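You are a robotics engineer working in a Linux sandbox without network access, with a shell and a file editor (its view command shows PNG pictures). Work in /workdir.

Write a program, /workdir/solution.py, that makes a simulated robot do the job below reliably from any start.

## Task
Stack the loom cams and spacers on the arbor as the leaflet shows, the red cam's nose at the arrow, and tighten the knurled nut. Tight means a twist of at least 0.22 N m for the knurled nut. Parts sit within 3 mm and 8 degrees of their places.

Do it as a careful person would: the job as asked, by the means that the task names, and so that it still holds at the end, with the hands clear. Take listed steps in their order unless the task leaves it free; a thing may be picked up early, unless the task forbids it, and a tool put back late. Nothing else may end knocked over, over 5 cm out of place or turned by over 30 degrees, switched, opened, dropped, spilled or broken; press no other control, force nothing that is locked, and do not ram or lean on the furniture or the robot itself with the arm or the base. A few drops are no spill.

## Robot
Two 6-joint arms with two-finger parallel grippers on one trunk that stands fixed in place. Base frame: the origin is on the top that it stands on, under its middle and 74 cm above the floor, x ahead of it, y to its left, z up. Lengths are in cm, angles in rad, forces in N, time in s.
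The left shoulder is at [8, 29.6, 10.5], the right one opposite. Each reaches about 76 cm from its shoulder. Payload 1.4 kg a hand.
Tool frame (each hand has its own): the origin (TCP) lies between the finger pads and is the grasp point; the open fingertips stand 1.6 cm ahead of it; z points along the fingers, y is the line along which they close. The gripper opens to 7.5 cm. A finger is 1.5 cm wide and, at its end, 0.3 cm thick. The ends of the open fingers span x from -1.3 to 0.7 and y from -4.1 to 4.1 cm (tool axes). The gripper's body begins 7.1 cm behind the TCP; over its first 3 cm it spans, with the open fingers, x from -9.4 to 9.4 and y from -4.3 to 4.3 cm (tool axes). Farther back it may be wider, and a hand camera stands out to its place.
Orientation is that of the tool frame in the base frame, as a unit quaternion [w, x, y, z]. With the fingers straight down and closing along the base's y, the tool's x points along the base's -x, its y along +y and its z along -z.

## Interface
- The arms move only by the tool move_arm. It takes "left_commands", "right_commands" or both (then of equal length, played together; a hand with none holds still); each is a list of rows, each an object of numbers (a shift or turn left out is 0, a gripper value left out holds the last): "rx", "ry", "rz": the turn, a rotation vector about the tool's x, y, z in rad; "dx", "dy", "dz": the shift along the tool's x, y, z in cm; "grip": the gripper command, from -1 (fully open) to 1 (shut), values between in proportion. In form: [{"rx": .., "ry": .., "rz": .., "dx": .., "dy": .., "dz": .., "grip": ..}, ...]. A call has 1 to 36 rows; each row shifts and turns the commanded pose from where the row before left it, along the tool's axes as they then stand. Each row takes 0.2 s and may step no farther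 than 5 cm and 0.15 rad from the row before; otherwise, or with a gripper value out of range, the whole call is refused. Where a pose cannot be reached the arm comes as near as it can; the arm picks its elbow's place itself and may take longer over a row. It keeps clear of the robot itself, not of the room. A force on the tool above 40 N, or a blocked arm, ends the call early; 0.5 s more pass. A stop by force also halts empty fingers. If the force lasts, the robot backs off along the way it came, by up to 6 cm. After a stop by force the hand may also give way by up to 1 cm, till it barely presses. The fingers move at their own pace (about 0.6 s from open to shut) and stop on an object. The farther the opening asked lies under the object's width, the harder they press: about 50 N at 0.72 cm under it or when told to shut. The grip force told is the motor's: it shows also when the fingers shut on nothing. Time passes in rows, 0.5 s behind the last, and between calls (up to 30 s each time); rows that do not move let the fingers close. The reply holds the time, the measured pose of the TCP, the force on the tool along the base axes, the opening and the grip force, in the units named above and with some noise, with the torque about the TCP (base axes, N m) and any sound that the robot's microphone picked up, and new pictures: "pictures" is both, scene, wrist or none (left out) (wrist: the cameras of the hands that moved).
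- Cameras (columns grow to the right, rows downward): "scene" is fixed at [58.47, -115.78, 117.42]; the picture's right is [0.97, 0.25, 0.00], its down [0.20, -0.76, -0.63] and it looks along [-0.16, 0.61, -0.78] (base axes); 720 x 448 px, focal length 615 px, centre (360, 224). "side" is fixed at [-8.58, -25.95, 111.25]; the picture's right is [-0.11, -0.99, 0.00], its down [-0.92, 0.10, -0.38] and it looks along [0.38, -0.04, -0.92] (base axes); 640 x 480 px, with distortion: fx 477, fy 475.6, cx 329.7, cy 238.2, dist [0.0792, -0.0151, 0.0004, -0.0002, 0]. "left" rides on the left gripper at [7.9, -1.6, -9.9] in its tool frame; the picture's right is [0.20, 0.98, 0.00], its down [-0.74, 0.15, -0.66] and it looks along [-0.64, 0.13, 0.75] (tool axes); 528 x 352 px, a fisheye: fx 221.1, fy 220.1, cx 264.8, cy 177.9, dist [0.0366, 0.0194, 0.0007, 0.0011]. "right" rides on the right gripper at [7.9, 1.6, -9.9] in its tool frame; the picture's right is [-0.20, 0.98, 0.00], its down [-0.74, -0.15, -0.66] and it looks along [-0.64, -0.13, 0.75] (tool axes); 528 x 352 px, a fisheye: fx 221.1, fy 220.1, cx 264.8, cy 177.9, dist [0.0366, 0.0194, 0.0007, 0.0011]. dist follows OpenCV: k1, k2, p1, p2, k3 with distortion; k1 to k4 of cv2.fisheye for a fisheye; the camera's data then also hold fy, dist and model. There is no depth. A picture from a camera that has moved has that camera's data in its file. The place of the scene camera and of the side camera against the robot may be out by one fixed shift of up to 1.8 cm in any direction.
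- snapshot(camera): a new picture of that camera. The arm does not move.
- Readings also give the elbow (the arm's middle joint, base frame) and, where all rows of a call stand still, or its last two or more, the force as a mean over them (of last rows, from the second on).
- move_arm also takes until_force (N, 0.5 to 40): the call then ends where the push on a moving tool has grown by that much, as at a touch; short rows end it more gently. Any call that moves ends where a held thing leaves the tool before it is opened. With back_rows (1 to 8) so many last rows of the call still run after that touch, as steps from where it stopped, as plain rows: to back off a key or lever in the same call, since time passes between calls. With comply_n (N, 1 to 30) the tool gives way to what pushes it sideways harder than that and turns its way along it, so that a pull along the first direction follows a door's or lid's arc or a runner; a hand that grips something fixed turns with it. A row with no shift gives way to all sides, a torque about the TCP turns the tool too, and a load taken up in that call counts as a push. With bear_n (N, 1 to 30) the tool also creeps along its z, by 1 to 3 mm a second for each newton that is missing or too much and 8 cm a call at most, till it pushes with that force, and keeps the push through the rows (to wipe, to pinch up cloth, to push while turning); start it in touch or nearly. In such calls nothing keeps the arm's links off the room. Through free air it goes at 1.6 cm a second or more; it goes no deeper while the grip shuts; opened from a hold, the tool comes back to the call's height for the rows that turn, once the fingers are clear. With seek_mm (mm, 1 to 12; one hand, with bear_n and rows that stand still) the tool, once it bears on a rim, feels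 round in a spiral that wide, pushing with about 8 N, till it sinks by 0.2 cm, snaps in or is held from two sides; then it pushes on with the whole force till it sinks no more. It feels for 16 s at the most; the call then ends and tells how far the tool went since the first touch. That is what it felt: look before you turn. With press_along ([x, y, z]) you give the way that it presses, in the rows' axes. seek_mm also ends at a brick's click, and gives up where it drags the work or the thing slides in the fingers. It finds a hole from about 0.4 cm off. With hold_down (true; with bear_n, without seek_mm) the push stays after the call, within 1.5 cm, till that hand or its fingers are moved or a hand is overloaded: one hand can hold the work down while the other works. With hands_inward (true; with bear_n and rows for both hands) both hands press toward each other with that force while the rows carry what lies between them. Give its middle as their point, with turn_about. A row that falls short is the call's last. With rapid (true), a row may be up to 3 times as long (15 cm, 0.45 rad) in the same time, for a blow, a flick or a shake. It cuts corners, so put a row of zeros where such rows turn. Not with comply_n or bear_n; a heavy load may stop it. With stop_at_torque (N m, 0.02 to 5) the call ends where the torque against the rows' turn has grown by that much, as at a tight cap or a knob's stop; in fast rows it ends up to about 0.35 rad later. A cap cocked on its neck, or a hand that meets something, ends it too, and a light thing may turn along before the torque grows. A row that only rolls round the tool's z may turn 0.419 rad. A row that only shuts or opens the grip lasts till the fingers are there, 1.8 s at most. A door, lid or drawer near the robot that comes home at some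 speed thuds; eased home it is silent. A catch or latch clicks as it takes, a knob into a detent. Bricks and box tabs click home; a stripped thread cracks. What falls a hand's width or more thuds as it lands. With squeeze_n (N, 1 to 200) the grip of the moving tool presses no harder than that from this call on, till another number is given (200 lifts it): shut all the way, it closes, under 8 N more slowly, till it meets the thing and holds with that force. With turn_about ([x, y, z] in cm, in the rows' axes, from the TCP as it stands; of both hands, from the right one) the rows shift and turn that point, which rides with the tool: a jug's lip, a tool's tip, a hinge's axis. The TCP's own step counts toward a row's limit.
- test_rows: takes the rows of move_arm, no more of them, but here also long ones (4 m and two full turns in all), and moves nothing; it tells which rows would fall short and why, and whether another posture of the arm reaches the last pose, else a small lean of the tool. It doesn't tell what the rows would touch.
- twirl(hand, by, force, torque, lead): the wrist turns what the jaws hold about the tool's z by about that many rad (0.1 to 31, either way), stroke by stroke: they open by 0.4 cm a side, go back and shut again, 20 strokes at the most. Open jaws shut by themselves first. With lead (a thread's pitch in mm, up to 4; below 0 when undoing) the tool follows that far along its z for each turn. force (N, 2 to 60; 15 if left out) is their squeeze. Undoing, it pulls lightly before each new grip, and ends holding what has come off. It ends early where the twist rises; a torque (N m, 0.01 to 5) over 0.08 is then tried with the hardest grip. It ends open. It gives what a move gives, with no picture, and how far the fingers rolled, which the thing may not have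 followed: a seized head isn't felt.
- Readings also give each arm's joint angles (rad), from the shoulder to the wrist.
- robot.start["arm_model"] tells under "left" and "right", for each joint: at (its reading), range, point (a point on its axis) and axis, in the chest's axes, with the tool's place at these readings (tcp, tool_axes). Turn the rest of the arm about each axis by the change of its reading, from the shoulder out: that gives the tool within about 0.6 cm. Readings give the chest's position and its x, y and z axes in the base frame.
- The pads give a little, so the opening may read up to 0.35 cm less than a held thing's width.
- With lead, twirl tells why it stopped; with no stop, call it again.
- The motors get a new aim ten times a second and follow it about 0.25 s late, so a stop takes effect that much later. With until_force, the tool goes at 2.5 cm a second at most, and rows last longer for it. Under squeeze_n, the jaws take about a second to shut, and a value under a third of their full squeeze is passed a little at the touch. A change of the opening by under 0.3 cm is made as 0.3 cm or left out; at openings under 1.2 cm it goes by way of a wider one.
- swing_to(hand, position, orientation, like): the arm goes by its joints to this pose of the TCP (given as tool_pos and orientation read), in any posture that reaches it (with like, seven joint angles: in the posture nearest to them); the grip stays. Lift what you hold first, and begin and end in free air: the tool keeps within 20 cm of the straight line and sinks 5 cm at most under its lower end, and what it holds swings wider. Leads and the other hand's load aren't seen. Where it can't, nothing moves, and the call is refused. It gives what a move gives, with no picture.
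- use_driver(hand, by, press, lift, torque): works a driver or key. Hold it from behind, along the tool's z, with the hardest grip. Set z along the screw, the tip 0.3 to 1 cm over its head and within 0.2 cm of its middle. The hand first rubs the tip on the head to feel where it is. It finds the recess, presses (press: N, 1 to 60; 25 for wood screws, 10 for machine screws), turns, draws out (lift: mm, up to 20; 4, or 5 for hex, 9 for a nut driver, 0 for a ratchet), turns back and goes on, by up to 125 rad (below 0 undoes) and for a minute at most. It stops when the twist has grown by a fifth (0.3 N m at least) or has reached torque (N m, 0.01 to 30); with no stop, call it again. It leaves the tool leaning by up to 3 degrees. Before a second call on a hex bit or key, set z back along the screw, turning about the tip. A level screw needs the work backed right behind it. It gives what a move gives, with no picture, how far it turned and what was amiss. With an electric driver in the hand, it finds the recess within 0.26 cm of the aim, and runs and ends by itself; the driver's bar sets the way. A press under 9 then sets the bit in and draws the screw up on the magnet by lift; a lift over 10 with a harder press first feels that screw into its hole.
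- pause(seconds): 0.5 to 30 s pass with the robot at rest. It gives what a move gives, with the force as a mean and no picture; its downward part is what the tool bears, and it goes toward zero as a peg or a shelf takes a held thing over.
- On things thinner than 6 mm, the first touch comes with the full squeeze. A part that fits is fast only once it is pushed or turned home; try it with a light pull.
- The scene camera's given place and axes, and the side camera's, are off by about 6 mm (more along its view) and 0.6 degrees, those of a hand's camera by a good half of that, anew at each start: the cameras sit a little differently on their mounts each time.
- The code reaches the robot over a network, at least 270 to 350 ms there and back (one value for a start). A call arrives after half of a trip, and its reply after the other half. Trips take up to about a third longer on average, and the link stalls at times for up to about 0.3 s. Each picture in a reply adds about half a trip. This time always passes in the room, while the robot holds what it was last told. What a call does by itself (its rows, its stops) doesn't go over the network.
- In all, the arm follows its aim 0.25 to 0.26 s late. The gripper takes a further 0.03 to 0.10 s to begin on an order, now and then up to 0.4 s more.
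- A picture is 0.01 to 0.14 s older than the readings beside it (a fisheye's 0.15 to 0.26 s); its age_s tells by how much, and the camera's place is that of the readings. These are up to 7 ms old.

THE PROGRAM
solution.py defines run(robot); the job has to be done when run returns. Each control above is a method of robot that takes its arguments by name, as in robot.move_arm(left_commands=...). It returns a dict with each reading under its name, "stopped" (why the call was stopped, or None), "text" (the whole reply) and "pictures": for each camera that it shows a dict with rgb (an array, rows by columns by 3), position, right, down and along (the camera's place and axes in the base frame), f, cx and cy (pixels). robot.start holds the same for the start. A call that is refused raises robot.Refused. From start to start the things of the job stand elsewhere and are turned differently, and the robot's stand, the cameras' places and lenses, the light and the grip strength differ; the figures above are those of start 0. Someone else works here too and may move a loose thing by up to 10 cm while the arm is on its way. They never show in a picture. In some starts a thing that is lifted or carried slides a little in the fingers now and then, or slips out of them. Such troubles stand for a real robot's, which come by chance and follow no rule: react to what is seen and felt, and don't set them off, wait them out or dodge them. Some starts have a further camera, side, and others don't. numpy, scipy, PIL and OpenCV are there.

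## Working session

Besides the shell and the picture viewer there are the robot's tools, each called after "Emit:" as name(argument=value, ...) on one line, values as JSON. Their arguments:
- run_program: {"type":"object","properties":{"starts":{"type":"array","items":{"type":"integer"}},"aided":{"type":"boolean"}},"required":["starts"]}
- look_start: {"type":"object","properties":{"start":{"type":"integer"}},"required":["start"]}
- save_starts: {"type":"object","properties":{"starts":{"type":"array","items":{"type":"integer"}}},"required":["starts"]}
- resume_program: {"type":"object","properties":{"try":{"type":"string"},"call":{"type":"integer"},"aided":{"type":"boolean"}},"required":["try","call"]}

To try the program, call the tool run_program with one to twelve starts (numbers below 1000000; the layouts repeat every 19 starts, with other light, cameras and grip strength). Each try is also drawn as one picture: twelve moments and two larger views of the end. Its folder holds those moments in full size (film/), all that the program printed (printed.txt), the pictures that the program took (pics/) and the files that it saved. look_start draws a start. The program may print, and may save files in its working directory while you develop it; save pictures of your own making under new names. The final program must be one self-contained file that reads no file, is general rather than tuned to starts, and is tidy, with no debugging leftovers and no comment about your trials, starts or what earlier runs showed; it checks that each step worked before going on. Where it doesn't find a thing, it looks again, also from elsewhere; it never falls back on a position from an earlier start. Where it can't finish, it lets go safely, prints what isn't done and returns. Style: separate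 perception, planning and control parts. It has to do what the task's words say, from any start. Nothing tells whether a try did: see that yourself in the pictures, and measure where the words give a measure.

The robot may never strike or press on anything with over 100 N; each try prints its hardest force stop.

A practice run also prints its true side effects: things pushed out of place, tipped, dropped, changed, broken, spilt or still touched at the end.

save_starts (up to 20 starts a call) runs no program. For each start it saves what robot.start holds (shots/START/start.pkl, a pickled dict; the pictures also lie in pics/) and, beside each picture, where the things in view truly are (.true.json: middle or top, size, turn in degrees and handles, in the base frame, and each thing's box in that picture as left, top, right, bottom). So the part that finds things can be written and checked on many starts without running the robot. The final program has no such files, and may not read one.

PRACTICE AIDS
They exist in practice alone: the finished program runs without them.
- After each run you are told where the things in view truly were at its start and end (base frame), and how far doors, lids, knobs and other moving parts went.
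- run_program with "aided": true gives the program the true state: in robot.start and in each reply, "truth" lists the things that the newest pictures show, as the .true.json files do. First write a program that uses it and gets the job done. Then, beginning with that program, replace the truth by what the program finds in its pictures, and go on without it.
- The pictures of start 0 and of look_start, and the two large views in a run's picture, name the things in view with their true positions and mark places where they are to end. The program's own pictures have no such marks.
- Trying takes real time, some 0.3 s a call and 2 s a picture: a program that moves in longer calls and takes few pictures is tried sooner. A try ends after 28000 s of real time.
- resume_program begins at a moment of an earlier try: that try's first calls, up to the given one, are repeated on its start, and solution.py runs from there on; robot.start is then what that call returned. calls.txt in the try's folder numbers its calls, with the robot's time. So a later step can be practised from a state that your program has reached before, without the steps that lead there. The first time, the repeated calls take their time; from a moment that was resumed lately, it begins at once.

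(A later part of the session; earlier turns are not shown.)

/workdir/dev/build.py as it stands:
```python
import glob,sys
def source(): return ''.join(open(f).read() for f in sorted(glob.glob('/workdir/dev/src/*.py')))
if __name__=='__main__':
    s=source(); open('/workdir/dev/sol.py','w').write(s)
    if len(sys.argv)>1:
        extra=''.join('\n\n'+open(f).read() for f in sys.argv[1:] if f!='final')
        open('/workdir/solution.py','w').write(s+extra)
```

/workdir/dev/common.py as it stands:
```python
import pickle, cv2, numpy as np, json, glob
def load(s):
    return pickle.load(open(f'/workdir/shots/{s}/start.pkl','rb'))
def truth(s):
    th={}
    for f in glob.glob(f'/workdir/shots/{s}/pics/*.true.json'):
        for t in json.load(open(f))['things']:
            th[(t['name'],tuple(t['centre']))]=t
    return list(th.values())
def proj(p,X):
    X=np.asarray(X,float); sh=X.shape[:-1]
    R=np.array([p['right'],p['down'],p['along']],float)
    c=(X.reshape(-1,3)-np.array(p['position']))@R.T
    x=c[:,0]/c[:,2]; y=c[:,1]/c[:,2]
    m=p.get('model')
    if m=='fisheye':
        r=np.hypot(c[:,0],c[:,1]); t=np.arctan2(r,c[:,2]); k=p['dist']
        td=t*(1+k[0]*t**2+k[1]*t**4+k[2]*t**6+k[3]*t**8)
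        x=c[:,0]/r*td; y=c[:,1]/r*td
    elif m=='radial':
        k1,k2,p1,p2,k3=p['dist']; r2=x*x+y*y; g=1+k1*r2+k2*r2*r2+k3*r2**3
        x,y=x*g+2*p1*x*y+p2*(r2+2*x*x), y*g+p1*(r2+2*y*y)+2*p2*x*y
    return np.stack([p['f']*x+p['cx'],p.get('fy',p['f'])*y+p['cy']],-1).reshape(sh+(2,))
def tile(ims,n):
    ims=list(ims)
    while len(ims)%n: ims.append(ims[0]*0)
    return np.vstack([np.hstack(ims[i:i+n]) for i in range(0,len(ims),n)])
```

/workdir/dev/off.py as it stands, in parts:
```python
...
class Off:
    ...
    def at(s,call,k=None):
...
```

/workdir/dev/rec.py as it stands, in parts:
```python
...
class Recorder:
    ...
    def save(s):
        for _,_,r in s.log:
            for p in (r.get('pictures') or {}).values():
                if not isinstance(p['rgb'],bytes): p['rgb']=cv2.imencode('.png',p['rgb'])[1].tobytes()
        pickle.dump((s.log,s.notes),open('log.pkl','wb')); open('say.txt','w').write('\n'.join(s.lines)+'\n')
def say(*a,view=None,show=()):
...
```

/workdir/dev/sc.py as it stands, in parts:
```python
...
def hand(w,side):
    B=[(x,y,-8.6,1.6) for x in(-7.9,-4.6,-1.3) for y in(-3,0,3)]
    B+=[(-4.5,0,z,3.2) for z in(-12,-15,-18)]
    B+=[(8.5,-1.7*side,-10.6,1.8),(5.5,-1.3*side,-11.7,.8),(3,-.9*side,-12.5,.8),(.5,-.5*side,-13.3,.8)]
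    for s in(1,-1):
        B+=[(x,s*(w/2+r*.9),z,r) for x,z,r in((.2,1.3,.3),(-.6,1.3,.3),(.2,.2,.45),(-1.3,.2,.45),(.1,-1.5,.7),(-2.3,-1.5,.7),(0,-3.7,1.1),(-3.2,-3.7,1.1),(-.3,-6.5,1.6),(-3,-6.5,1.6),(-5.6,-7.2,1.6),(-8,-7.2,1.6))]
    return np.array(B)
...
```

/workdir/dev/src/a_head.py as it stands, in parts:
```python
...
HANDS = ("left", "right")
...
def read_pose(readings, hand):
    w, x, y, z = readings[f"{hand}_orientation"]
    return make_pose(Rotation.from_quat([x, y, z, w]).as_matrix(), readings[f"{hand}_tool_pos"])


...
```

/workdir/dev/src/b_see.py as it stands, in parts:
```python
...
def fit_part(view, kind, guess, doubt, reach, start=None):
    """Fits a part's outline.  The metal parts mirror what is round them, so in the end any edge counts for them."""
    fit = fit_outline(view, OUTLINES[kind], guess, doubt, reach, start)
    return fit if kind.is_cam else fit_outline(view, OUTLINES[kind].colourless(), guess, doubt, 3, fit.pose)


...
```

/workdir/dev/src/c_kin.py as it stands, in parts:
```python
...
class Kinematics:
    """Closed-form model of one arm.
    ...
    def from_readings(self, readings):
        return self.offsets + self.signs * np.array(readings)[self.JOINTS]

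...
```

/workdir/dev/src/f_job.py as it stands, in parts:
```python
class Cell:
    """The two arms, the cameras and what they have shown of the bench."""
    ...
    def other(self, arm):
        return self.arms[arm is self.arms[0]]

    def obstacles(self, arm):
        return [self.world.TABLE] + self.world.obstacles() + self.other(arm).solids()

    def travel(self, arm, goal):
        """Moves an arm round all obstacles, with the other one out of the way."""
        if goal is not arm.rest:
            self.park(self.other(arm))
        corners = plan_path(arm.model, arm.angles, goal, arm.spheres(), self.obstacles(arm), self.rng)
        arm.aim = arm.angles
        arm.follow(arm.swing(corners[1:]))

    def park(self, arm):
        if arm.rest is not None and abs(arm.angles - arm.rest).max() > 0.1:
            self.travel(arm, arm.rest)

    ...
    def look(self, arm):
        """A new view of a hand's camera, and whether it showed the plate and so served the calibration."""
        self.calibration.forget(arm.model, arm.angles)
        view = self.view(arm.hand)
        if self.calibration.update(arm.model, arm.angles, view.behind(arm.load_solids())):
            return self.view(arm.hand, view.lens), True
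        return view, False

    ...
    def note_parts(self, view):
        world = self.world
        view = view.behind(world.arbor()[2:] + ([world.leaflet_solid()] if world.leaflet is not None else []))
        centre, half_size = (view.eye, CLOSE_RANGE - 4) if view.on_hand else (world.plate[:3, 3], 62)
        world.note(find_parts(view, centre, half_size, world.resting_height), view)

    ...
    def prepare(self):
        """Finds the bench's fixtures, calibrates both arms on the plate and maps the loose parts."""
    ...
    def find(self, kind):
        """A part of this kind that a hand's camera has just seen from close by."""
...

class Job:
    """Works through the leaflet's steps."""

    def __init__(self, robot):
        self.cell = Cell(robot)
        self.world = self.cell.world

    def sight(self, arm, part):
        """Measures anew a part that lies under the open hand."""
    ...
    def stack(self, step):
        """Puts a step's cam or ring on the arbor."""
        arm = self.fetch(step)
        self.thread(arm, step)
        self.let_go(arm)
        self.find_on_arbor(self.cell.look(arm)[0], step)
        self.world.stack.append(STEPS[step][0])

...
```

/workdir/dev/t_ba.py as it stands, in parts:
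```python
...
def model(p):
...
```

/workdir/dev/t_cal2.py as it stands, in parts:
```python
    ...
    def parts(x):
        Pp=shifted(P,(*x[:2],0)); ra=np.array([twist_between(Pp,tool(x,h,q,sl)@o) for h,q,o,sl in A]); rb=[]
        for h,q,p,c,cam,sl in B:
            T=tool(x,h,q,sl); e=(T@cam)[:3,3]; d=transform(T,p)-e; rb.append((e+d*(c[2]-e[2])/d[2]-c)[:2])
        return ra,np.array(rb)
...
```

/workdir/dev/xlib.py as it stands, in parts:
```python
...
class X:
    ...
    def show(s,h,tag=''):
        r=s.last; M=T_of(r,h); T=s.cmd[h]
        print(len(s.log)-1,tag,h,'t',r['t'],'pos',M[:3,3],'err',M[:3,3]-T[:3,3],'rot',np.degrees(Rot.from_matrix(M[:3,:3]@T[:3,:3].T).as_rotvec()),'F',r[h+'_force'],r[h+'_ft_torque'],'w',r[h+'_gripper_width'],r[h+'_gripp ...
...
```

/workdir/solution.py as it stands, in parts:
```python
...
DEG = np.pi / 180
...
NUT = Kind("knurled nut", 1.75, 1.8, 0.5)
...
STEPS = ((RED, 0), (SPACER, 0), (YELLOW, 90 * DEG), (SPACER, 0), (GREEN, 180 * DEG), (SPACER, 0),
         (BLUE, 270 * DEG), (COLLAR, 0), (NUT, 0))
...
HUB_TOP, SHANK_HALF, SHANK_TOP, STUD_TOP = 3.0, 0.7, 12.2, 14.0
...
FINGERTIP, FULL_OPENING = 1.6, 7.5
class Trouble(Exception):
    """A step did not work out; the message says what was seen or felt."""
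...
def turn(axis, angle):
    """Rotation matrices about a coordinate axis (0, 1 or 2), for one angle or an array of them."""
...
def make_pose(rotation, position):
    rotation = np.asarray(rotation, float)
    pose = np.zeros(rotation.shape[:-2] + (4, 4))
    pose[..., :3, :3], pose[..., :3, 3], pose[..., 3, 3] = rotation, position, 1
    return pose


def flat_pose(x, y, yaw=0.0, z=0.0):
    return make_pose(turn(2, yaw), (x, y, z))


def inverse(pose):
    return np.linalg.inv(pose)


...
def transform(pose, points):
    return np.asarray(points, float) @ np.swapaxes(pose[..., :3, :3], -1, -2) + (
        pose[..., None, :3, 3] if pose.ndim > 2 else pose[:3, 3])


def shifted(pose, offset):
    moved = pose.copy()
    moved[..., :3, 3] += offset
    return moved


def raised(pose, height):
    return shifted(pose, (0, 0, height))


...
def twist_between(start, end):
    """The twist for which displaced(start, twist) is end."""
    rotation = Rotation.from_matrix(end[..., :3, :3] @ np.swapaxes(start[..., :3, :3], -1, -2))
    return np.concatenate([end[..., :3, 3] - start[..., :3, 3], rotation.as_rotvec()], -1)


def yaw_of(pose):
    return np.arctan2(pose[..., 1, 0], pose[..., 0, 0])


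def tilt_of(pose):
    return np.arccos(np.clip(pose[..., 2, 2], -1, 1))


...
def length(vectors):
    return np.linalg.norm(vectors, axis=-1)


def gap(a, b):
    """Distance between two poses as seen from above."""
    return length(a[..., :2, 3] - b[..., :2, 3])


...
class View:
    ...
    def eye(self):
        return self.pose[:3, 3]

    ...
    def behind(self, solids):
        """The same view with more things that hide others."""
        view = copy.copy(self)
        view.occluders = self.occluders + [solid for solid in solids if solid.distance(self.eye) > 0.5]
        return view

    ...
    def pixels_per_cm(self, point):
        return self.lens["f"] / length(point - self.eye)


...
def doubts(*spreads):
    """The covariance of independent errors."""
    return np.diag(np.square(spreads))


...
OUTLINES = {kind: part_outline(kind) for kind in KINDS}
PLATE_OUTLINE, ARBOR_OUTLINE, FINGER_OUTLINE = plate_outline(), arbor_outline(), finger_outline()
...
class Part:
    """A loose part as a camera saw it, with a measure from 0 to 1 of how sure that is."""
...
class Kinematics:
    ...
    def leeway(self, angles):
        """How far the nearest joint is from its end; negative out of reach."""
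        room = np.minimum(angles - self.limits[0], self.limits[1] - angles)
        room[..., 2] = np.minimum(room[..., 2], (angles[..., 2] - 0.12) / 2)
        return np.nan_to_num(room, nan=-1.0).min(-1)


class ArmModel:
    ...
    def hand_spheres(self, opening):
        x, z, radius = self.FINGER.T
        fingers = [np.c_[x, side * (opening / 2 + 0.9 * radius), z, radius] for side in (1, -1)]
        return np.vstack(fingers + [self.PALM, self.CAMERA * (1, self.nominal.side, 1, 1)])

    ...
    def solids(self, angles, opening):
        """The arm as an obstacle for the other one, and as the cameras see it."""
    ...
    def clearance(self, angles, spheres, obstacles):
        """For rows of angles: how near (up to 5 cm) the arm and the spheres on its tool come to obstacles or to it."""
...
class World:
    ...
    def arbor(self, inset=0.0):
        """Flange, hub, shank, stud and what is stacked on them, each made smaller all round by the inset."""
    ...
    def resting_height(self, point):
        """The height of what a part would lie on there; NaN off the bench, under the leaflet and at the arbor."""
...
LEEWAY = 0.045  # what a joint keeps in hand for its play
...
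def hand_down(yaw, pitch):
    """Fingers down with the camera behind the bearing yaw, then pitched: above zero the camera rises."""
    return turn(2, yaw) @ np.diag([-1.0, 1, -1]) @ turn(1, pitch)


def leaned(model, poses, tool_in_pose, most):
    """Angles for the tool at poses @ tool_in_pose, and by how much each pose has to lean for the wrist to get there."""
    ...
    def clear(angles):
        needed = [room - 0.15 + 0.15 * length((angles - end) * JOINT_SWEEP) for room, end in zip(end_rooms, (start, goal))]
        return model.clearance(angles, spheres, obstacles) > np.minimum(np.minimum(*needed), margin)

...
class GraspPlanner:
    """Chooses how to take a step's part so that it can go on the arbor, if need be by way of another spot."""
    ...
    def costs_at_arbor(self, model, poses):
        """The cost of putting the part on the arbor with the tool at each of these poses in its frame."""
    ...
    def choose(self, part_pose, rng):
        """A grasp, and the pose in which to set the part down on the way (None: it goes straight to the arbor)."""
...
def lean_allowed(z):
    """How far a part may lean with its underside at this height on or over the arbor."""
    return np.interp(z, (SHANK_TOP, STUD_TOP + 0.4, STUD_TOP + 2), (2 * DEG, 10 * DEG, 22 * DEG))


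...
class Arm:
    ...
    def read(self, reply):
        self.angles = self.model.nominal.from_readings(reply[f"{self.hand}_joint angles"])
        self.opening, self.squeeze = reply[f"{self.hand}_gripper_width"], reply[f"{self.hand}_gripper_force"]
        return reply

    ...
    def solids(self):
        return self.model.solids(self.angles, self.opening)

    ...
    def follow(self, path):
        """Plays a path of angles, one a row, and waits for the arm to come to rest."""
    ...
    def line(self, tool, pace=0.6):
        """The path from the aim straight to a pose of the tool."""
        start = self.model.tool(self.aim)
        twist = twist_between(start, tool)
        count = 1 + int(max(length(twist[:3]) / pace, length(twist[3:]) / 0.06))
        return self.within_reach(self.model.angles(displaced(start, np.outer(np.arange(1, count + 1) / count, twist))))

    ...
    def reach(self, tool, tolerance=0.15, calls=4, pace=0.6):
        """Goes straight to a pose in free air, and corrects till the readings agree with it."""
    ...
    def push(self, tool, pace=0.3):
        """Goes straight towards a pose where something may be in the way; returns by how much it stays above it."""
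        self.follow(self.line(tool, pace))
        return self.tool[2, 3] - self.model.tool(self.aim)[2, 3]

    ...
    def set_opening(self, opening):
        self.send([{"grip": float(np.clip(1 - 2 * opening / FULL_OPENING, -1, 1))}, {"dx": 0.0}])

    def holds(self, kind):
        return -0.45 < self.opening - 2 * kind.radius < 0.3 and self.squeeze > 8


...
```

```bash
cd /workdir; python - <<'EOF'
p='dev/src/f_job.py'; s=open(p).read()
a=s.index('class Job:')
open(p,'w').write(s[:a].rstrip()+'\n')
open('dev/src/g_job.py','w').write('''

class Handler:
    """The skills with which a hand takes a part, carries it and puts it on the arbor."""

    def __init__(self, cell):
        self.cell, self.world = cell, cell.world

    def sight(self, arm, part):
        """Measures anew a part that lies under the open hand."""
        view = self.cell.look(arm)[0].behind(self.world.arbor()[2:])
        guess = flat_pose(*part.pose[:2, 3], yaw_of(part.pose), self.world.resting_height(part.pose[:3, 3]))
        fit = fit_part(view, part.kind, guess, doubts(0.5, 0.5, 0.25, 0.015, 0.015, 0.1 if part.kind.is_cam else 1e-3),
                       0.6 * view.pixels_per_cm(guess[:3, 3]))
        say("sight", part.kind.name, fit.support, fit.in_sight, twist_between(part.pose, fit.pose), fit.pose[2, 3], view=view, show=[(OUTLINES[part.kind], fit.pose)])
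        if fit.support < 0.55:
            self.cell.note_parts(view)
            raise Trouble(f"the {part.kind.name} is not where it was seen")
        part.pose = flat_pose(*fit.pose[:2, 3], yaw_of(fit.pose), fit.pose[2, 3])

    def take(self, part, grasp):
        """Grips a part on the table, steering by the hand's camera, and lifts it."""
        arm, kind = self.cell.arm(grasp.model.hand), part.kind
        arm.set_opening(grasp.opening)
        self.cell.travel(arm, arm.model.angles(raised(part.pose @ grasp.pose, GraspPlanner.READY)))
        self.sight(arm, part)
        for height, tolerance in ((kind.height + 0.6, 0.3), (0, 0.2)):
            for _ in range(3):
                arm.reach(raised(part.pose @ grasp.pose, height), tolerance, 1 if height == 0 else 3)
                self.sight(arm, part)
                miss = twist_between(arm.tool, raised(part.pose @ grasp.pose, height))[:3]
                say("miss", height, miss)
                if length(miss) < 1.3 * tolerance:
                    break
        if length(miss) > 0.7:
            raise Trouble(f"the {arm.hand} hand does not get round the {kind.name}")
        arm.set_opening(0)
        say("grip", arm.opening, arm.squeeze)
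        if not arm.holds(kind):
            raise Trouble(f"the fingers closed to {arm.opening} cm, which does not fit the {kind.name}")
        in_tool = inverse(arm.tool) @ part.pose
        arm.load = Part(kind, shifted(in_tool, (0, -in_tool[1, 3], 0)))
        self.taken_as = arm.load.pose
        self.world.parts.remove(part)
        arm.reach(raised(arm.tool, GraspPlanner.READY), 0.6, 1)
        self.watch_load(arm)
        return arm

    def watch_load(self, arm):
        """Checks that the part is still in the fingers and measures how it sits there."""
        view, plate_seen = self.cell.look(arm)
        kind = arm.load.kind
        if not arm.holds(kind):
            raise Trouble(f"the {kind.name} has slipped out of the fingers")
        guess = arm.tool @ self.taken_as
        fit = fit_part(view, kind, guess, doubts(0.2, 0.2, 0.2, 0.02, 0.02, 0.1 if kind.is_cam else 1e-3), 7, arm.tool @ arm.load.pose)
        say("load", fit.support, plate_seen, twist_between(np.eye(4), inverse(guess) @ fit.pose),
            twist_between(np.eye(4), inverse(self.world.plate) @ fit.pose), view=view, show=[(OUTLINES[kind], fit.pose), (PLATE_OUTLINE + ARBOR_OUTLINE, self.world.plate)])
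        if fit.support > 0.5:
            arm.load.pose = inverse(arm.tool) @ fit.pose
        return plate_seen

    def set_down(self, arm, spot):
        """Lays the held part on the table."""
        self.cell.travel(arm, arm.model.angles(raised(spot, GraspPlanner.READY) @ inverse(arm.load.pose)))
        self.watch_load(arm)
        arm.reach(raised(spot, 1) @ inverse(arm.load.pose), 0.3, 2)
        for depth in (0.1, 0.4, 0.7, 1.0):
            if arm.push(raised(spot, -depth) @ inverse(arm.load.pose)) > 0.3:
                break
        self.world.parts.append(Part(arm.load.kind, spot, 1.0, True))
        self.let_go(arm)

    def on_arbor(self, arm, step, z, spin=0.0):
        """The tool's pose that has the held part's underside at this height on the arbor's axis."""
        load = arm.load.pose
        yaw = yaw_of(self.world.place(step) if arm.load.kind.is_cam else arm.tool @ load)
        place = flat_pose(*self.world.plate[:2, 3], yaw + spin, z)
        return arm.model.tool(leaned(arm.model, place, inverse(load), lean_allowed(z))[0])

    def carry_to_arbor(self, arm, planner):
        spins = [0] if arm.load.kind.is_cam else np.arange(0, 2 * np.pi, 10 * DEG)
        spun = make_pose(turn(2, spins), (0, 0, 0)) @ inverse(arm.load.pose)
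        best, z = spun[planner.costs_at_arbor(arm.model, spun).argmin()], STUD_TOP + 2
        self.cell.travel(arm, leaned(arm.model, self.world.place(planner.step, z), best, lean_allowed(z))[0])
        self.watch_load(arm)

    def centre(self, arm, step, z, tolerance=0.12):
        """Brings the held part on to the arbor's axis at this height, as the hand's camera sees both."""
        for _ in range(5):
            arm.reach(self.on_arbor(arm, step, z), 0.7 * tolerance, 2)
            plate_seen = self.watch_load(arm)
            miss = twist_between(arm.tool @ arm.load.pose, self.on_arbor(arm, step, z) @ arm.load.pose)
            say("centre", z, miss, "lean", tilt_of(arm.tool @ arm.load.pose) / DEG)
            if plate_seen and length(miss[:2]) < tolerance and abs(miss[2]) < 0.25:
                return
        if not plate_seen or length(miss[:2]) > 2 * tolerance:
            raise Trouble(f"the {arm.load.kind.name} does not come to rest over the arbor")

    def lower(self, arm, step, z, most_lag):
        """Lowers the held part along the arbor's axis; if it lags, it is wriggled under a light push."""
        wriggle = (0.05 if arm.load.kind.is_cam else 0.25) * np.sign(arm.angles[5])
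        for deeper, spin in ((0, 0), (0.2, wriggle), (0.3, -wriggle), (0.4, wriggle), (0.4, -wriggle)):
            lag = arm.push(self.on_arbor(arm, step, z - deeper, spin)) - deeper
            say("down", z, deeper, lag)
            if lag < most_lag:
                return
        raise Trouble(f"the {arm.load.kind.name} catches on the arbor")

    def thread(self, arm, step):
        """Sets the held nut on the stud, or slides a cam or ring down as far as the palm stays clear of the stud."""
        self.centre(arm, step, STUD_TOP + 0.45)
        self.lower(arm, step, STUD_TOP - 0.8, 0.5)
        if arm.load.kind is NUT:
            return
        heights = np.arange(self.world.place(step)[2, 3], SHANK_TOP, 0.2)
        angles = arm.model.angles(np.array([self.on_arbor(arm, step, z) for z in heights]))
        room = arm.model.clearance(angles, arm.model.hand_spheres(arm.opening)[-14:], self.world.arbor())
        lowest = heights[room < 0.3].max(initial=heights[0] - 0.2) + 0.2
        entered = max(SHANK_TOP - 1.1, heights[0] - 0.2)
        self.centre(arm, step, SHANK_TOP + 0.4)
        self.lower(arm, step, entered, 0.5)
        for z in np.arange(lowest, entered, 3.0)[::-1]:
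            self.lower(arm, step, z, 0.6)
        self.watch_load(arm)

    def rise(self, arm):
        """Lifts the hand straight up till it is clear of the arbor or of the parts, leaning it as the wrist needs."""
        tool = arm.tool
        height = FINGERTIP + (STUD_TOP + 1.2 if gap(tool, self.world.plate) < 3 else GraspPlanner.READY)
        arm.aim = arm.angles if tool[2, 3] < arm.model.tool(arm.aim)[2, 3] else arm.aim
        for z in np.arange(height, tool[2, 3], -3.0)[::-1]:
            tips = flat_pose(*tool[:2, 3], 0, z - FINGERTIP)
            goal = leaned(arm.model, tips, inverse(tips) @ raised(tool, z - tool[2, 3]), 25 * DEG)[0]
            arm.follow(arm.line(arm.model.tool(goal), 1.0))

    def let_go(self, arm):
        """Opens the fingers and lifts them clear."""
        arm.set_opening(max(arm.opening, 2 * arm.load.kind.radius) + 1.6 if arm.load else arm.opening + 1.0)
        arm.load = None
        self.rise(arm)


class NutTurner:
    """Turns the nut down the stud with the fingers, stroke by stroke, and feels for the twist at its seat."""
    TIPS, OPENING = 13.1, 5.0  # the fingertips' height, which is clear of the collar, and their opening between strokes
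    ROW = 0.125  # the turn of one row
    TIGHT = 0.34  # the rise of the twist in N m over that of the running nut: the 0.22 asked for, and a margin
    MOST_TURN = 60

    def __init__(self, cell):
        self.cell, self.world, self.readings = cell, cell.world, []

    def stroke(self, arm, tips=TIPS):
        """The longest run of angles through which the hand can turn clockwise about the arbor's axis."""
        places = make_pose(turn(2, -np.arange(0, 4 * np.pi, self.ROW)), (*self.world.plate[:2, 3], tips))
        angles = leaned(arm.model, places, make_pose(hand_down(0, 0), (0, 0, FINGERTIP)), 4 * DEG)[0]
        free = arm.model.nominal.leeway(angles) > 1.5 * LEEWAY
        free[free] = arm.model.clearance(angles[free], arm.model.hand_spheres(self.OPENING), self.cell.obstacles(arm)) > 0.3
        runs = [list(run) for is_free, run in itertools.groupby(range(len(free)), free.__getitem__) if is_free]
        return angles[max(runs, key=len, default=[])]

    def rises(self):
        """The readings of the twist, less what the joints' friction and the running nut show."""
        return np.subtract(self.readings, min(np.median(self.readings), 0.2))

    def tight(self):
        return self.rises()[-1] > self.TIGHT or len(self.readings) > 8 and self.rises()[-8:].min() > 0.8 * self.TIGHT

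    def tighten(self, arm):
        """With the hand round the nut: turns it till it is tight."""
        turned = 0
        while turned < self.MOST_TURN:
            arm.set_opening(self.OPENING)
            self.cell.look(arm)
            path = self.stroke(arm)
            if len(path) < 6:
                raise Trouble(f"the {arm.hand} hand has no room to turn the nut")
            arm.follow(path[abs(path[:, 5] - arm.angles[5]).argmin()::-1])
            arm.reach(arm.model.tool(path[0]), 0.12, 3)
            arm.set_opening(0)
            if not arm.holds(NUT):
                raise Trouble(f"the fingers closed to {arm.opening} cm, which does not fit the nut")
            row = 1
            while row < len(path):
                count = 3 if self.readings and self.rises()[-1] < 0.1 else 1
                arm.follow(path[row:row + count])
                self.readings.append(arm.torque)
                row += count
                if self.tight():
                    say("tight", turned + row * self.ROW, np.array(self.readings[-10:]), np.median(self.readings))
                    return
            turned += (len(path) - 1) * self.ROW
            say("stroke", turned, np.array(self.readings[-10:]), transform(inverse(self.world.plate) @ arm.tool, (0, 0, FINGERTIP)))
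        raise Trouble("the nut does not get tight")


class Job:
    """Works through the leaflet's steps."""

    def __init__(self, robot):
        self.cell = Cell(robot)
        self.world, self.handler, self.turner = self.cell.world, Handler(self.cell), NutTurner(self.cell)

    def find_on_arbor(self, view, step):
        """The pose in which the view shows the step's part on the arbor, or None."""
        kind, seat = STEPS[step][0], self.world.place(step)[2, 3]
        view = view.behind(self.world.arbor(0.25)[2:4])
        doubt = doubts(0.07, 0.07, 0.4, 0.02, 0.02, 0.08 if kind.is_cam else 1e-3)
        fit = fit_part(view, kind, self.world.place(step), doubt, 5)
        say("placed", fit.support, fit.in_sight, twist_between(self.world.place(step), fit.pose), view=view, show=[(OUTLINES[kind], fit.pose)])
        return fit.pose if fit.support > 0.6 else None

    def planner(self, step, part=None):
        cell = self.cell
        return GraspPlanner(self.world, step, {
            arm.model: self.world.obstacles(part) + cell.other(arm).model.solids(cell.other(arm).rest, FULL_OPENING)
            for arm in cell.arms})

    def fetch(self, step):
        """Takes up the step's part so that it can go on the arbor; returns the arm that holds it."""
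        cell, kind = self.cell, STEPS[step][0]
        for _ in range(4):
            part = cell.find(kind)
            planner = self.planner(step, part)
            grasp, spot = planner.choose(part.pose, cell.rng)
            say("plan", kind.name, part.pose[:3, 3], grasp.model.hand, np.arcsin(grasp.pose[2, 0]) / DEG, planner.cost, None if spot is None else spot[:2, 3])
            arm = self.handler.take(part, grasp)
            if spot is None:
                return arm
            self.handler.set_down(arm, spot)
        raise Trouble(f"the {kind.name} does not get to where it can be taken to the arbor")

    def put_on(self, step):
        arm = next((arm for arm in self.cell.arms if arm.load), None) or self.fetch(step)
        self.handler.carry_to_arbor(arm, self.planner(step))
        self.handler.thread(arm, step)
        if STEPS[step][0] is NUT:
            arm.load = None
            self.turner.tighten(arm)
            arm.set_opening(NutTurner.OPENING)
        self.handler.let_go(arm)
        self.find_on_arbor(self.cell.look(arm)[0], step)
        self.world.stack.append(STEPS[step][0])

    def recover(self):
        for arm in self.cell.arms:
            if arm.load and arm.holds(arm.load.kind):
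                self.handler.rise(arm)
                continue
            if arm.load:
                self.world.parts.append(Part(arm.load.kind, flat_pose(*arm.tool[:2, 3]), 0.3))
            self.handler.let_go(arm)
''')
EOF
cat > dev/e3.py <<'EOF'
def run(robot):
    global JOB
    R=Recorder(robot); msgs=[]
    try:
        JOB=J=Job(R); J.cell.prepare(); say('parts',[(p.kind.name[:3],p.pose[:2,3].round(1).tolist(),round(float(p.certainty),2)) for p in J.world.parts],J.world.plate[:2,3])
        for step in range(9):
            for n in range(4):
                try: J.put_on(step); break
                except Trouble as e:
                    say('TROUBLE',e); print(step,len(R.log),str(e)[:90]); J.recover()
            else: break
        for a in J.cell.arms: J.cell.park(a)
    except Exception: print(traceback.format_exc()[-400:])
    print('stack',len(J.world.stack)); R.save()
EOF
python dev/build.py dev/rec.py dev/e3.py; python -c "import ast;ast.parse(open('/workdir/solution.py').read())"
```

```text
(no output)
```

Emit:
run_program(starts=[1,2,4,16], aided=true)

```text
start 1: the program ran to its end; ended at 165 s after 49 calls; force stops 0; side effects: none; picture: runs/020_start1/film.png
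truly, at the start (base frame, cm): loom cam middle [25.7, 24.8, 0.6], turned -15.0 degrees; cam spacer middle [17.6, 27.0, 0.6], turned -36.0 degrees; loom cam middle [9.2, -8.9, 0.6], turned 89.0 degrees; cam spacer middle [33.6, 45.1, 0.6], turned 157.0 degrees; loom cam middle [23.1, 51.7, 0.6], turned -130.0 degrees; cam spacer middle [4.6, 8.3, 0.6], turned 155.0 degrees; loom cam middle [24.4, -0.9, 0.6], turned 77.0 degrees; thrust collar middle [33.1, 4.4, 0.5], turned -1.0 degrees; knurled nut middle [37.1, -11.2, 0.9], turned 157.0 degrees; cam leaflet middle [54.6, 15.2, 13.3], turned -95.0 degrees
truly, at the end (base frame, cm): loom cam middle [25.7, 24.8, 0.6], turned -15.0 degrees; cam spacer middle [17.6, 27.0, 0.6], turned -36.0 degrees; loom cam middle [9.2, -8.9, 0.6], turned 89.0 degrees; cam spacer middle [33.6, 45.1, 0.6], turned 157.0 degrees; loom cam middle [23.1, 51.7, 0.6], turned -130.0 degrees; cam spacer middle [4.6, 8.3, 0.6], turned 155.0 degrees; loom cam middle [24.4, -0.9, 0.6], turned 77.0 degrees; thrust collar middle [33.1, 4.4, 0.5], turned -1.0 degrees; knurled nut middle [37.1, -11.2, 0.9], turned 157.0 degrees
0 33 no hand can take the red cam where it lies
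0 37 no hand can take the red cam where it lies
0 42 no hand can take the red cam where it lies
0 46 no hand can take the red cam where it lies
stack 0

start 2: the program ran to its end; ended at 1300 s after 577 calls; force stops 0; side effects: none; picture: runs/020_start2/film.png
truly, at the start (base frame, cm): loom cam middle [28.8, 20.1, 0.6], turned 97.0 degrees; cam spacer middle [6.9, 7.0, 0.6], turned 102.0 degrees; loom cam middle [17.3, -16.1, 0.6], turned 74.0 degrees; cam spacer middle [27.1, 27.3, 0.6], turned 5.0 degrees; loom cam middle [24.4, 35.9, 0.6], turned 80.0 degrees; cam spacer middle [10.1, -1.4, 0.6], turned -44.0 degrees; loom cam middle [22.8, -2.2, 0.6], turned 54.0 degrees; thrust collar middle [32.7, -3.3, 0.5], turned -74.0 degrees; knurled nut middle [31.3, -23.7, 0.9], turned 110.0 degrees; cam leaflet middle [51.0, 6.8, 13.3], turned -86.0 degrees
truly, at the end (base frame, cm): loom cam middle [16.8, 7.8, 3.6], turned -90.0 degrees; cam spacer middle [16.8, 9.0, 9.6], turned 149.0 degrees; loom cam middle [18.0, 9.0, 6.0], turned 0.0 degrees; loom cam middle [16.8, 10.2, 8.4], turned 90.0 degrees; loom cam middle [15.6, 9.0, 10.8], turned 180.0 degrees; thrust collar middle [16.8, 9.0, 11.9], turned -117.0 degrees; knurled nut middle [16.8, 9.0, 13.3], turned -106.0 degrees
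6 250 the blue cam is not where it was seen
stack 9

start 4: the program ran to its end; ended at 696 s after 283 calls; force stops 0; side effects: none; picture: runs/020_start4/film.png
truly, at the start (base frame, cm): loom cam middle [31.8, 12.9, 0.6], turned -145.0 degrees; cam spacer middle [0.8, 8.9, 0.6], turned 9.0 degrees; loom cam middle [26.9, -27.5, 0.6], turned 126.0 degrees; cam spacer middle [28.7, 30.2, 0.6], turned -46.0 degrees; loom cam middle [27.2, 41.7, 0.6], turned -73.0 degrees; cam spacer middle [4.9, -15.4, 0.6], turned -170.0 degrees; loom cam middle [30.2, 1.1, 0.6], turned -78.0 degrees; thrust collar middle [36.0, -9.7, 0.5], turned -43.0 degrees; knurled nut middle [40.1, -32.5, 0.9], turned -72.0 degrees; cam leaflet middle [54.0, 14.7, 13.3], turned -96.0 degrees
truly, at the end (base frame, cm): loom cam middle [21.8, 2.8, 3.6], turned -89.0 degrees; loom cam middle [23.0, 4.0, 6.0], turned -1.0 degrees; loom cam middle [21.8, 5.2, 8.4], turned 90.0 degrees; cam spacer middle [4.9, -15.4, 0.6], turned -170.0 degrees; loom cam middle [30.2, 1.1, 0.6], turned -78.0 degrees; thrust collar middle [36.0, -9.7, 0.5], turned -43.0 degrees; knurled nut middle [40.1, -32.5, 0.9], turned -72.0 degrees
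5 245 the right arm stopped short: out of reach
5 268 the left arm stopped short: out of reach
5 273 the right arm stopped short: out of reach
5 280 the right arm stopped short: out of reach
stack 5

start 16: the program ran to its end; ended at 1757 s after 612 calls; force stops 0; side effects: none; picture: runs/020_start16/film.png
truly, at the start (base frame, cm): loom cam middle [24.4, 21.3, 0.6], turned 44.0 degrees; cam spacer middle [27.6, 30.2, 0.6], turned -46.0 degrees; loom cam middle [21.6, -22.4, 0.6], turned -113.0 degrees; cam spacer middle [43.9, 41.9, 0.6], turned -150.0 degrees; loom cam middle [16.4, 40.4, 0.6], turned 126.0 degrees; cam spacer middle [22.8, -4.7, 0.6], turned -46.0 degrees; loom cam middle [34.6, -11.8, 0.6], turned 53.0 degrees; thrust collar middle [43.0, -22.4, 0.5], turned -92.0 degrees; knurled nut middle [41.3, -31.2, 0.9], turned 66.0 degrees; cam leaflet middle [55.8, 12.1, 13.3], turned -86.0 degrees
truly, at the end (base frame, cm): loom cam middle [26.8, 7.8, 3.6], turned -90.0 degrees; cam spacer middle [26.8, 8.9, 9.6], turned 25.0 degrees; loom cam middle [28.0, 9.0, 6.0], turned 0.0 degrees; cam spacer middle [26.8, 9.0, 7.2], turned -173.0 degrees; loom cam middle [26.8, 10.2, 8.4], turned 90.0 degrees; cam spacer middle [26.8, 9.1, 4.8], turned -58.0 degrees; loom cam middle [25.6, 9.0, 10.8], turned 180.0 degrees; thrust collar middle [26.9, 9.0, 11.9], turned 104.0 degrees; knurled nut middle [26.8, 9.0, 14.2], turned 53.0 degrees; yarn bobbin middle [15.8, -81.0, 3.5], turned -180.0 degrees
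8 384 the left hand has no room to turn the nut
8 461 no knurled nut is to be found
8 536 no knurled nut is to be found
8 610 no knurled nut is to be found
stack 8
```

```bash
cd /workdir; export OMP_NUM_THREADS=1; grep -E "tight|stroke" runs/020_start2/say.txt | cut -c1-170; sed -n '/plan spacer/,$p' runs/020_start4/say.txt | awk '$1>=232' | cut -c1-150 | head -30; cd dev; python - <<'EOF'
from off import *
o=Off('020_start1'); ims=[]
for c in (32,):
    v=o.at(c+1); print(o.J.world.plate[:2,3],yaw_of(o.J.world.plate)/DEG,[(p.kind.name,p.pose[:2,3].round(1),round(yaw_of(p.pose)/DEG)) for p in o.J.world.parts])
ims=[o.log[i][2]['pictures'] for i in range(20,34) if o.log[i][2].get('pictures')]
im=[list(p.values())[0]['rgb'][:,:,::-1] for p in ims][-1]; cv2.imwrite('/workdir/v/a.png',cv2.resize(im,None,fx=1.5,fy=1.5))
EOF
```

```text
399 t966 stroke 2.75 [0.02 0.05 0.07 0.03 0.08 0.04 0.09 0.07] [-0.11 -0.06 13.03]
411 t988 stroke 5.12 [0.04 0.09 0.07 0.05 0.04 0.04 0.07 0.05 0.08 0.03] [-0.26 -0.04 13.1 ]
422 t1009 stroke 7.50 [0.05 0.08 0.03 0.08 0.04 0.02 0.04 0.07 0.07 0.06] [-0.17  0.01 13.06]
432 t1028 stroke 9.62 [0.04 0.07 0.07 0.06 0.05 0.04 0.05 0.07 0.05 0.08] [-0.3  -0.01 13.08]
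442 t1046 stroke 11.88 [0.05 0.07 0.05 0.08 0.07 0.04 0.08 0.09 0.02 0.07] [-0.27  0.05 13.09]
454 t1068 stroke 14.12 [0.08 0.09 0.02 0.07 0.01 0.07 0.09 0.07 0.05 0.04] [-0.03  0.06 13.19]
465 t1088 stroke 16.25 [0.09 0.07 0.05 0.04 0.03 0.04 0.04 0.05 0.13 0.06] [-0.14 -0.01 13.04]
475 t1107 stroke 18.50 [0.04 0.05 0.13 0.06 0.03 0.07 0.05 0.07 0.05 0.03] [-0.3   0.01 13.11]
485 t1126 stroke 20.62 [0.05 0.07 0.05 0.03 0.07 0.07 0.04 0.08 0.08 0.1 ] [-0.3   0.01 13.07]
496 t1146 stroke 23.00 [0.08 0.08 0.1  0.04 0.03 0.09 0.04 0.07 0.04 0.02] [-0.23  0.03 13.12]
508 t1167 stroke 25.12 [0.04 0.07 0.04 0.02 0.08 0.06 0.09 0.05 0.04 0.07] [-0.13 -0.01 13.06]
519 t1187 stroke 27.25 [0.09 0.05 0.04 0.07 0.06 0.   0.05 0.06 0.09 0.06] [-0.28 -0.   13.18]
529 t1206 stroke 29.38 [0.05 0.06 0.09 0.06 0.06 0.08 0.05 0.05 0.05 0.06] [-0.33  0.02 13.15]
539 t1224 stroke 31.50 [0.05 0.05 0.05 0.06 0.06 0.03 0.08 0.03 0.09 0.06] [-0.34 -0.03 13.2 ]
550 t1245 stroke 34.12 [0.03 0.09 0.06 0.06 0.06 0.04 0.05 0.07 0.07 0.07] [-0.31  0.1  13.14]
560 t1264 stroke 36.38 [0.05 0.07 0.07 0.07 0.07 0.06 0.06 0.06 0.08 0.07] [-0.25 -0.02 13.18]
571 t1283 tight 38.38 [0.06 0.08 0.07 0.1  0.09 0.08 0.22 0.28 0.3  0.51] 0.06
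232 t536 down 7.80 0 0.07
233 t536 load 0.56 True [ 0.01  0.03 -0.06 -0.03  0.72 -0.53] [ -0.04  -0.08   7.73   1.31   0.08 179.59]
238 t543 placed 0.90 0.86 [-0.01 -0.   -0.08 -0.2  -0.13  0.33]
244 t569 TROUBLE the right arm stopped short: out of reach
260 t606 plan spacer [  4.83 -15.57   0.29] left 0.00 0.58 None
266 t632 sight spacer 0.94 1.00 [-0.55 -0.16  0.15  0.32 -0.29 -0.  ] 0.44
267 t634 TROUBLE the left arm stopped short: out of reach
272 t660 TROUBLE the right arm stopped short: out of reach
279 t684 TROUBLE the right arm stopped short: out of reach
[22.43 14.16] -89.92849257943558 [('blue cam', array([24.8, -2. ]), 76), ('green cam', array([24.3, 53. ]), -131), ('yellow cam', array([  9.9, -10.1]), 89), ('spacer', array([5.2, 8.4]), -3), ('knurled nut', array([ 37.9, -11. ]), -3), ('thrust collar', array([33.8,  4.6]), 0), ('thrust collar', array([0.1, 6.7]), 0), ('red cam', array([25.2, 25.3]), -15), ('spacer', array([34.4, 45.3]), 0), ('spacer', array([18.8, 27.5]), 3)]
```

View /workdir/v/a.png

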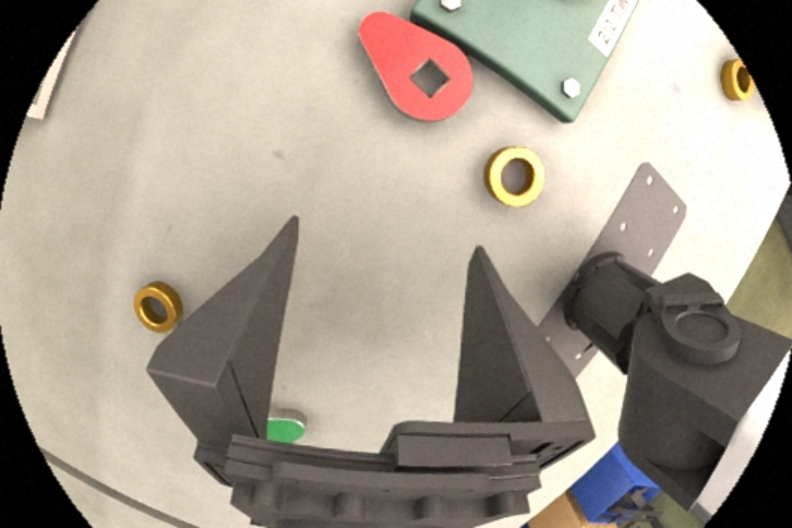

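```bash
cd /workdir/dev; export OMP_NUM_THREADS=1; python - <<'EOF'
from off import *
o=Off('020_start4')
for i,(n,k,r) in enumerate(o.log):
    if 'out of reach' in r.get('text',''):
        h='left' if 'left_commands' in k else 'right'
        print(i,len(k[h+'_commands']),r[h+'_tool_pos'],r[h+'_joint angles'],[l for l in r['text'].split('\n') if 'reach' in l])
for run,call in (('020_start16',383),('020_start2',399)):
    o=Off(run); o.at(call); J=o.J
    for arm in J.cell.arms:
        places = make_pose(turn(2, -np.arange(0, 2 * np.pi, .25)), (*J.world.plate[:2, 3], 13.1))
        for most in (4,10):
            angles,le = leaned(arm.model, places, make_pose(hand_down(0, 0), (0, 0, FINGERTIP)), most * DEG)
            ok=abs(angles[:,5])<2.0
            print(run,arm.hand,'lean',(le/DEG)[ok].round(1),'\n  leeway',arm.model.nominal.leeway(angles)[ok])
        print('  clear',arm.model.clearance(angles[ok], arm.model.hand_spheres(5), [J.world.TABLE]+J.world.obstacles()),'\n  err',(arm.model.errors[0]/DEG),arm.model.nominal.limits[:,3],angles[ok][:,3])
EOF
```

```text
244 3 [8.29, -15.29, 6.44] [1.002, -0.133, 0.0, 2.286, 1.225, 1.381, 0.716] ["right hand out of reach, approached as far as the arm can: row 2 (row 2: the arm would meet the robot's body; short by 0.4 cm and 0.017 rad)"]
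267 6 [4.37, -15.21, 7.75] [1.499, 0.667, 0.0, 1.131, 1.319, 1.541, 1.761] ["left hand out of reach, approached as far as the arm can: row 1 (row 1: the arm would meet the robot's body; short by 1.5 cm and 0.035 rad)"]
272 36 [10.63, -15.95, 7.14] [0.787, -0.133, 0.0, 2.276, 1.26, 1.342, 0.73] ["right hand out of reach, approached as far as the arm can: row 35 (row 35: the arm would meet the robot's body; short by 0.4 cm and 0.017 rad)"]
279 36 [10.46, -15.71, 6.58] [0.815, -0.112, 0.0, 2.283, 1.236, 1.344, 0.714] ["right hand out of reach, approached as far as the arm can: row 36 (row 36: the arm would meet the robot's body; short by 0.3 cm and 0.017 rad)"]
020_start16 left lean [1.  1.5 2.  2.5 2.5 2.5 2.  1.5 1.5 1.  0.5 0.5 0.  0.  0.  0.  0.5 1. ] 
  leeway [0.05 0.05 0.05 0.05 0.05 0.05 0.05 0.05 0.05 0.05 0.05 0.05 0.06 0.06 0.05 0.05 0.05 0.05]
020_start16 left lean [1.2 2.5 2.5 2.5 2.5 2.5 2.5 2.5 1.2 1.2 1.2 1.2 0.  0.  0.  0.  1.2 1.2] 
  leeway [0.05 0.07 0.06 0.05 0.05 0.05 0.06 0.07 0.05 0.06 0.06 0.07 0.06 0.06 0.05 0.05 0.06 0.05]
  clear [0.65 0.63 0.65 0.68 0.66 0.63 0.61 0.59 0.64 0.64 0.64 0.65 0.7  0.7  0.7  0.7  0.64 0.65] 
  err [-1.18  0.28  0.18 -4.18  0.11  2.07] [-1.3   1.78] [1.73 1.71 1.72 1.72 1.72 1.72 1.72 1.71 1.73 1.72 1.71 1.71 1.71 1.72 1.72 1.73 1.71 1.72]
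020_start16 right lean [4. 4. 4. 4. 4. 4. 4. 4. 4. 0. 0. 0. 0. 0. 0. 0. 0. 4.] 
  leeway [-0.23 -0.13 -0.06 -0.02  0.02 -0.04 -0.08 -0.15 -0.24 -1.   -1.   -1.   -1.   -1.   -1.   -1.   -1.   -0.25]
020_start16 right lean [10.   8.8  7.5  6.2  5.   7.5  7.5  8.8 10.  10.  10.  10.  10.  10.  10.  10.  10.  10. ] 
  leeway [ 0.07  0.07  0.07  0.06  0.05  0.08  0.05  0.05  0.05  0.01 -0.04 -0.07 -0.1  -0.1  -0.07 -0.03  0.02  0.06]
  clear [0.43 0.41 0.44 0.42 0.5  0.41 0.43 0.42 0.42 0.42 0.41 0.44 0.53 0.63 0.51 0.41 0.45 0.42] 
  err [-0.97  0.14  0.21 -1.37  0.45 -0.2 ] [-1.3   1.78] [1.71 1.71 1.71 1.71 1.72 1.69 1.73 1.73 1.72 1.77 1.81 1.85 1.88 1.88 1.85 1.81 1.76 1.71]
020_start2 left lean [0. 0. 0. 0. 0. 0. 0. 0. 0. 0. 0. 0. 0. 0. 0. 0. 0. 0.] 
  leeway [0.08 0.08 0.08 0.08 0.08 0.07 0.07 0.07 0.07 0.07 0.06 0.06 0.05 0.06 0.07 0.08 0.08 0.08]
020_start2 left lean [0. 0. 0. 0. 0. 0. 0. 0. 0. 0. 0. 0. 0. 0. 0. 0. 0. 0.] 
  leeway [0.08 0.08 0.08 0.08 0.08 0.07 0.07 0.07 0.07 0.07 0.06 0.06 0.05 0.06 0.07 0.08 0.08 0.08]
  clear [0.7 0.7 0.7 0.7 0.7 0.7 0.7 0.7 0.7 0.7 0.7 0.7 0.7 0.7 0.7 0.7 0.7 0.7] 
  err [-0.36  0.07  0.31 -2.38 -2.8   0.1 ] [-1.3   1.78] [1.69 1.69 1.7  1.7  1.7  1.7  1.7  1.71 1.71 1.71 1.71 1.72 1.73 1.71 1.71 1.7  1.7  1.69]
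020_start2 right lean [4. 4. 4. 4. 4. 4. 4. 4. 4. 4. 4. 4. 4. 4. 4. 4. 4. 4.] 
  leeway [-0.03  0.01  0.03  0.06  0.03 -0.   -0.03 -0.06 -0.1  -0.13 -0.16 -0.18 -0.19 -0.17 -0.14 -0.11 -0.07 -0.03]
020_start2 right lean [ 7.5  6.2  5.   3.7  5.   6.2  7.5  7.5  8.8 10.  10.  10.  10.  10.  10.   8.8  7.5  7.5] 
  leeway [0.08 0.07 0.06 0.05 0.06 0.07 0.08 0.05 0.06 0.07 0.06 0.05 0.04 0.05 0.07 0.06 0.05 0.08]
  clear [0.44 0.4  0.47 0.55 0.49 0.41 0.44 0.43 0.42 0.45 0.42 0.51 0.63 0.52 0.44 0.4  0.44 0.44] 
  err [ 0.91  0.53 -0.77 -3.1   0.48 -3.18] [-1.3   1.78] [1.7  1.7  1.71 1.73 1.72 1.71 1.7  1.73 1.72 1.7  1.72 1.73 1.73 1.72 1.7  1.72 1.73 1.7 ]
```

```bash
cd /workdir; export OMP_NUM_THREADS=1; cat > dev/e5.py <<'EOF'
def run(robot):
    import pickle
    rng=np.random.default_rng(1); out=[]
    for hand in HANDS:
        K=Kinematics(robot.start,hand); now=K.from_readings(robot.start[hand+'_joint angles']); T0=read_pose(robot.start,hand); n=0
        while n<700:
            p=rng.uniform((-8,-26,1.5),(22,26,16)); T=make_pose(hand_down(rng.uniform(-np.pi,np.pi),rng.uniform(-40,24)*DEG),p); a=K.angles(T)
            if not K.leeway(a)>.05: continue
            up=a.copy(); up[0]=(now[0]+a[0])/2; 
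            path=K.tool(np.linspace(now,a,6)[1:]); P=np.array([T0,*path]); st=twist_between(np.eye(4),inverse(P[:-1])@P[1:])
            rows=[dict(zip(("dx","dy","dz","rx","ry","rz"),map(float,s))) for s in st]
            try: r=robot.test_rows(**{hand+'_commands':rows})
            except robot.Refused as e: print(e); break
            out.append((hand,np.linspace(now,a,6)[1:],r['text'])); n+=1
    pickle.dump((robot.start,out),open('body.pkl','wb'))
    for t in list({o[2] for o in out})[:5]: print(t[-330:])
EOF
python dev/build.py dev/e5.py
```

```text
(no output)
```

Emit:
run_program(starts=[4], aided=true)

```text
start 4: the program ran to its end; ended at 463 s after 1400 calls; force stops 0; side effects: none; picture: runs/021_start4/film.png
truly, at the start (base frame, cm): loom cam middle [31.8, 12.9, 0.6], turned -145.0 degrees; cam spacer middle [0.8, 8.9, 0.6], turned 9.0 degrees; loom cam middle [26.9, -27.5, 0.6], turned 126.0 degrees; cam spacer middle [28.7, 30.2, 0.6], turned -46.0 degrees; loom cam middle [27.2, 41.7, 0.6], turned -73.0 degrees; cam spacer middle [4.9, -15.4, 0.6], turned -170.0 degrees; loom cam middle [30.2, 1.1, 0.6], turned -78.0 degrees; thrust collar middle [36.0, -9.7, 0.5], turned -43.0 degrees; knurled nut middle [40.1, -32.5, 0.9], turned -72.0 degrees; cam leaflet middle [54.0, 14.7, 13.3], turned -96.0 degrees
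truly, at the end (base frame, cm): loom cam middle [31.8, 12.9, 0.6], turned -145.0 degrees; cam spacer middle [0.8, 8.9, 0.6], turned 9.0 degrees; loom cam middle [26.9, -27.5, 0.6], turned 126.0 degrees; cam spacer middle [28.7, 30.2, 0.6], turned -46.0 degrees; loom cam middle [27.2, 41.7, 0.6], turned -73.0 degrees; cam spacer middle [4.9, -15.4, 0.6], turned -170.0 degrees; loom cam middle [30.2, 1.1, 0.6], turned -78.0 degrees; thrust collar middle [36.0, -9.7, 0.5], turned -43.0 degrees; knurled nut middle [40.1, -32.5, 0.9], turned -72.0 degrees; cam leaflet middle [54.0, 14.7, 13.3], turned -96.0 degrees
right hand would fall short: row 5 (row 5: the arm would meet the robot's body; short by 8.3 cm and 0.035 rad; no clear posture reaches the last pose from here)
right hand would fall short: row 4, 5 (row 4: the arm would meet the robot's body; short by 3.8 cm and 0.157 rad; no clear posture reaches the last pose from here; it does with the tool turned by [0.157, -0.209, -0.017] rad about the base axes)
left hand would fall short: row 5 (row 5: the arm would meet the other arm; short by 13.5 cm and 0.436 rad; no clear posture reaches the last pose from here)
right hand would fall short: row 5 (row 5: the arm would meet the robot's body; short by 6.8 cm and 0.14 rad; no clear posture reaches the last pose from here; it does with the tool turned by [-0.087, -0.192, -0.157] rad about the base axes)
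right hand would fall short: row 5 (row 5: the arm would meet the robot's body; short by 4.1 cm and 0.262 rad; no clear posture reaches the last pose from here; it does with the tool turned by [-0.192, -0.157, 0.07] rad about the base axes)
```

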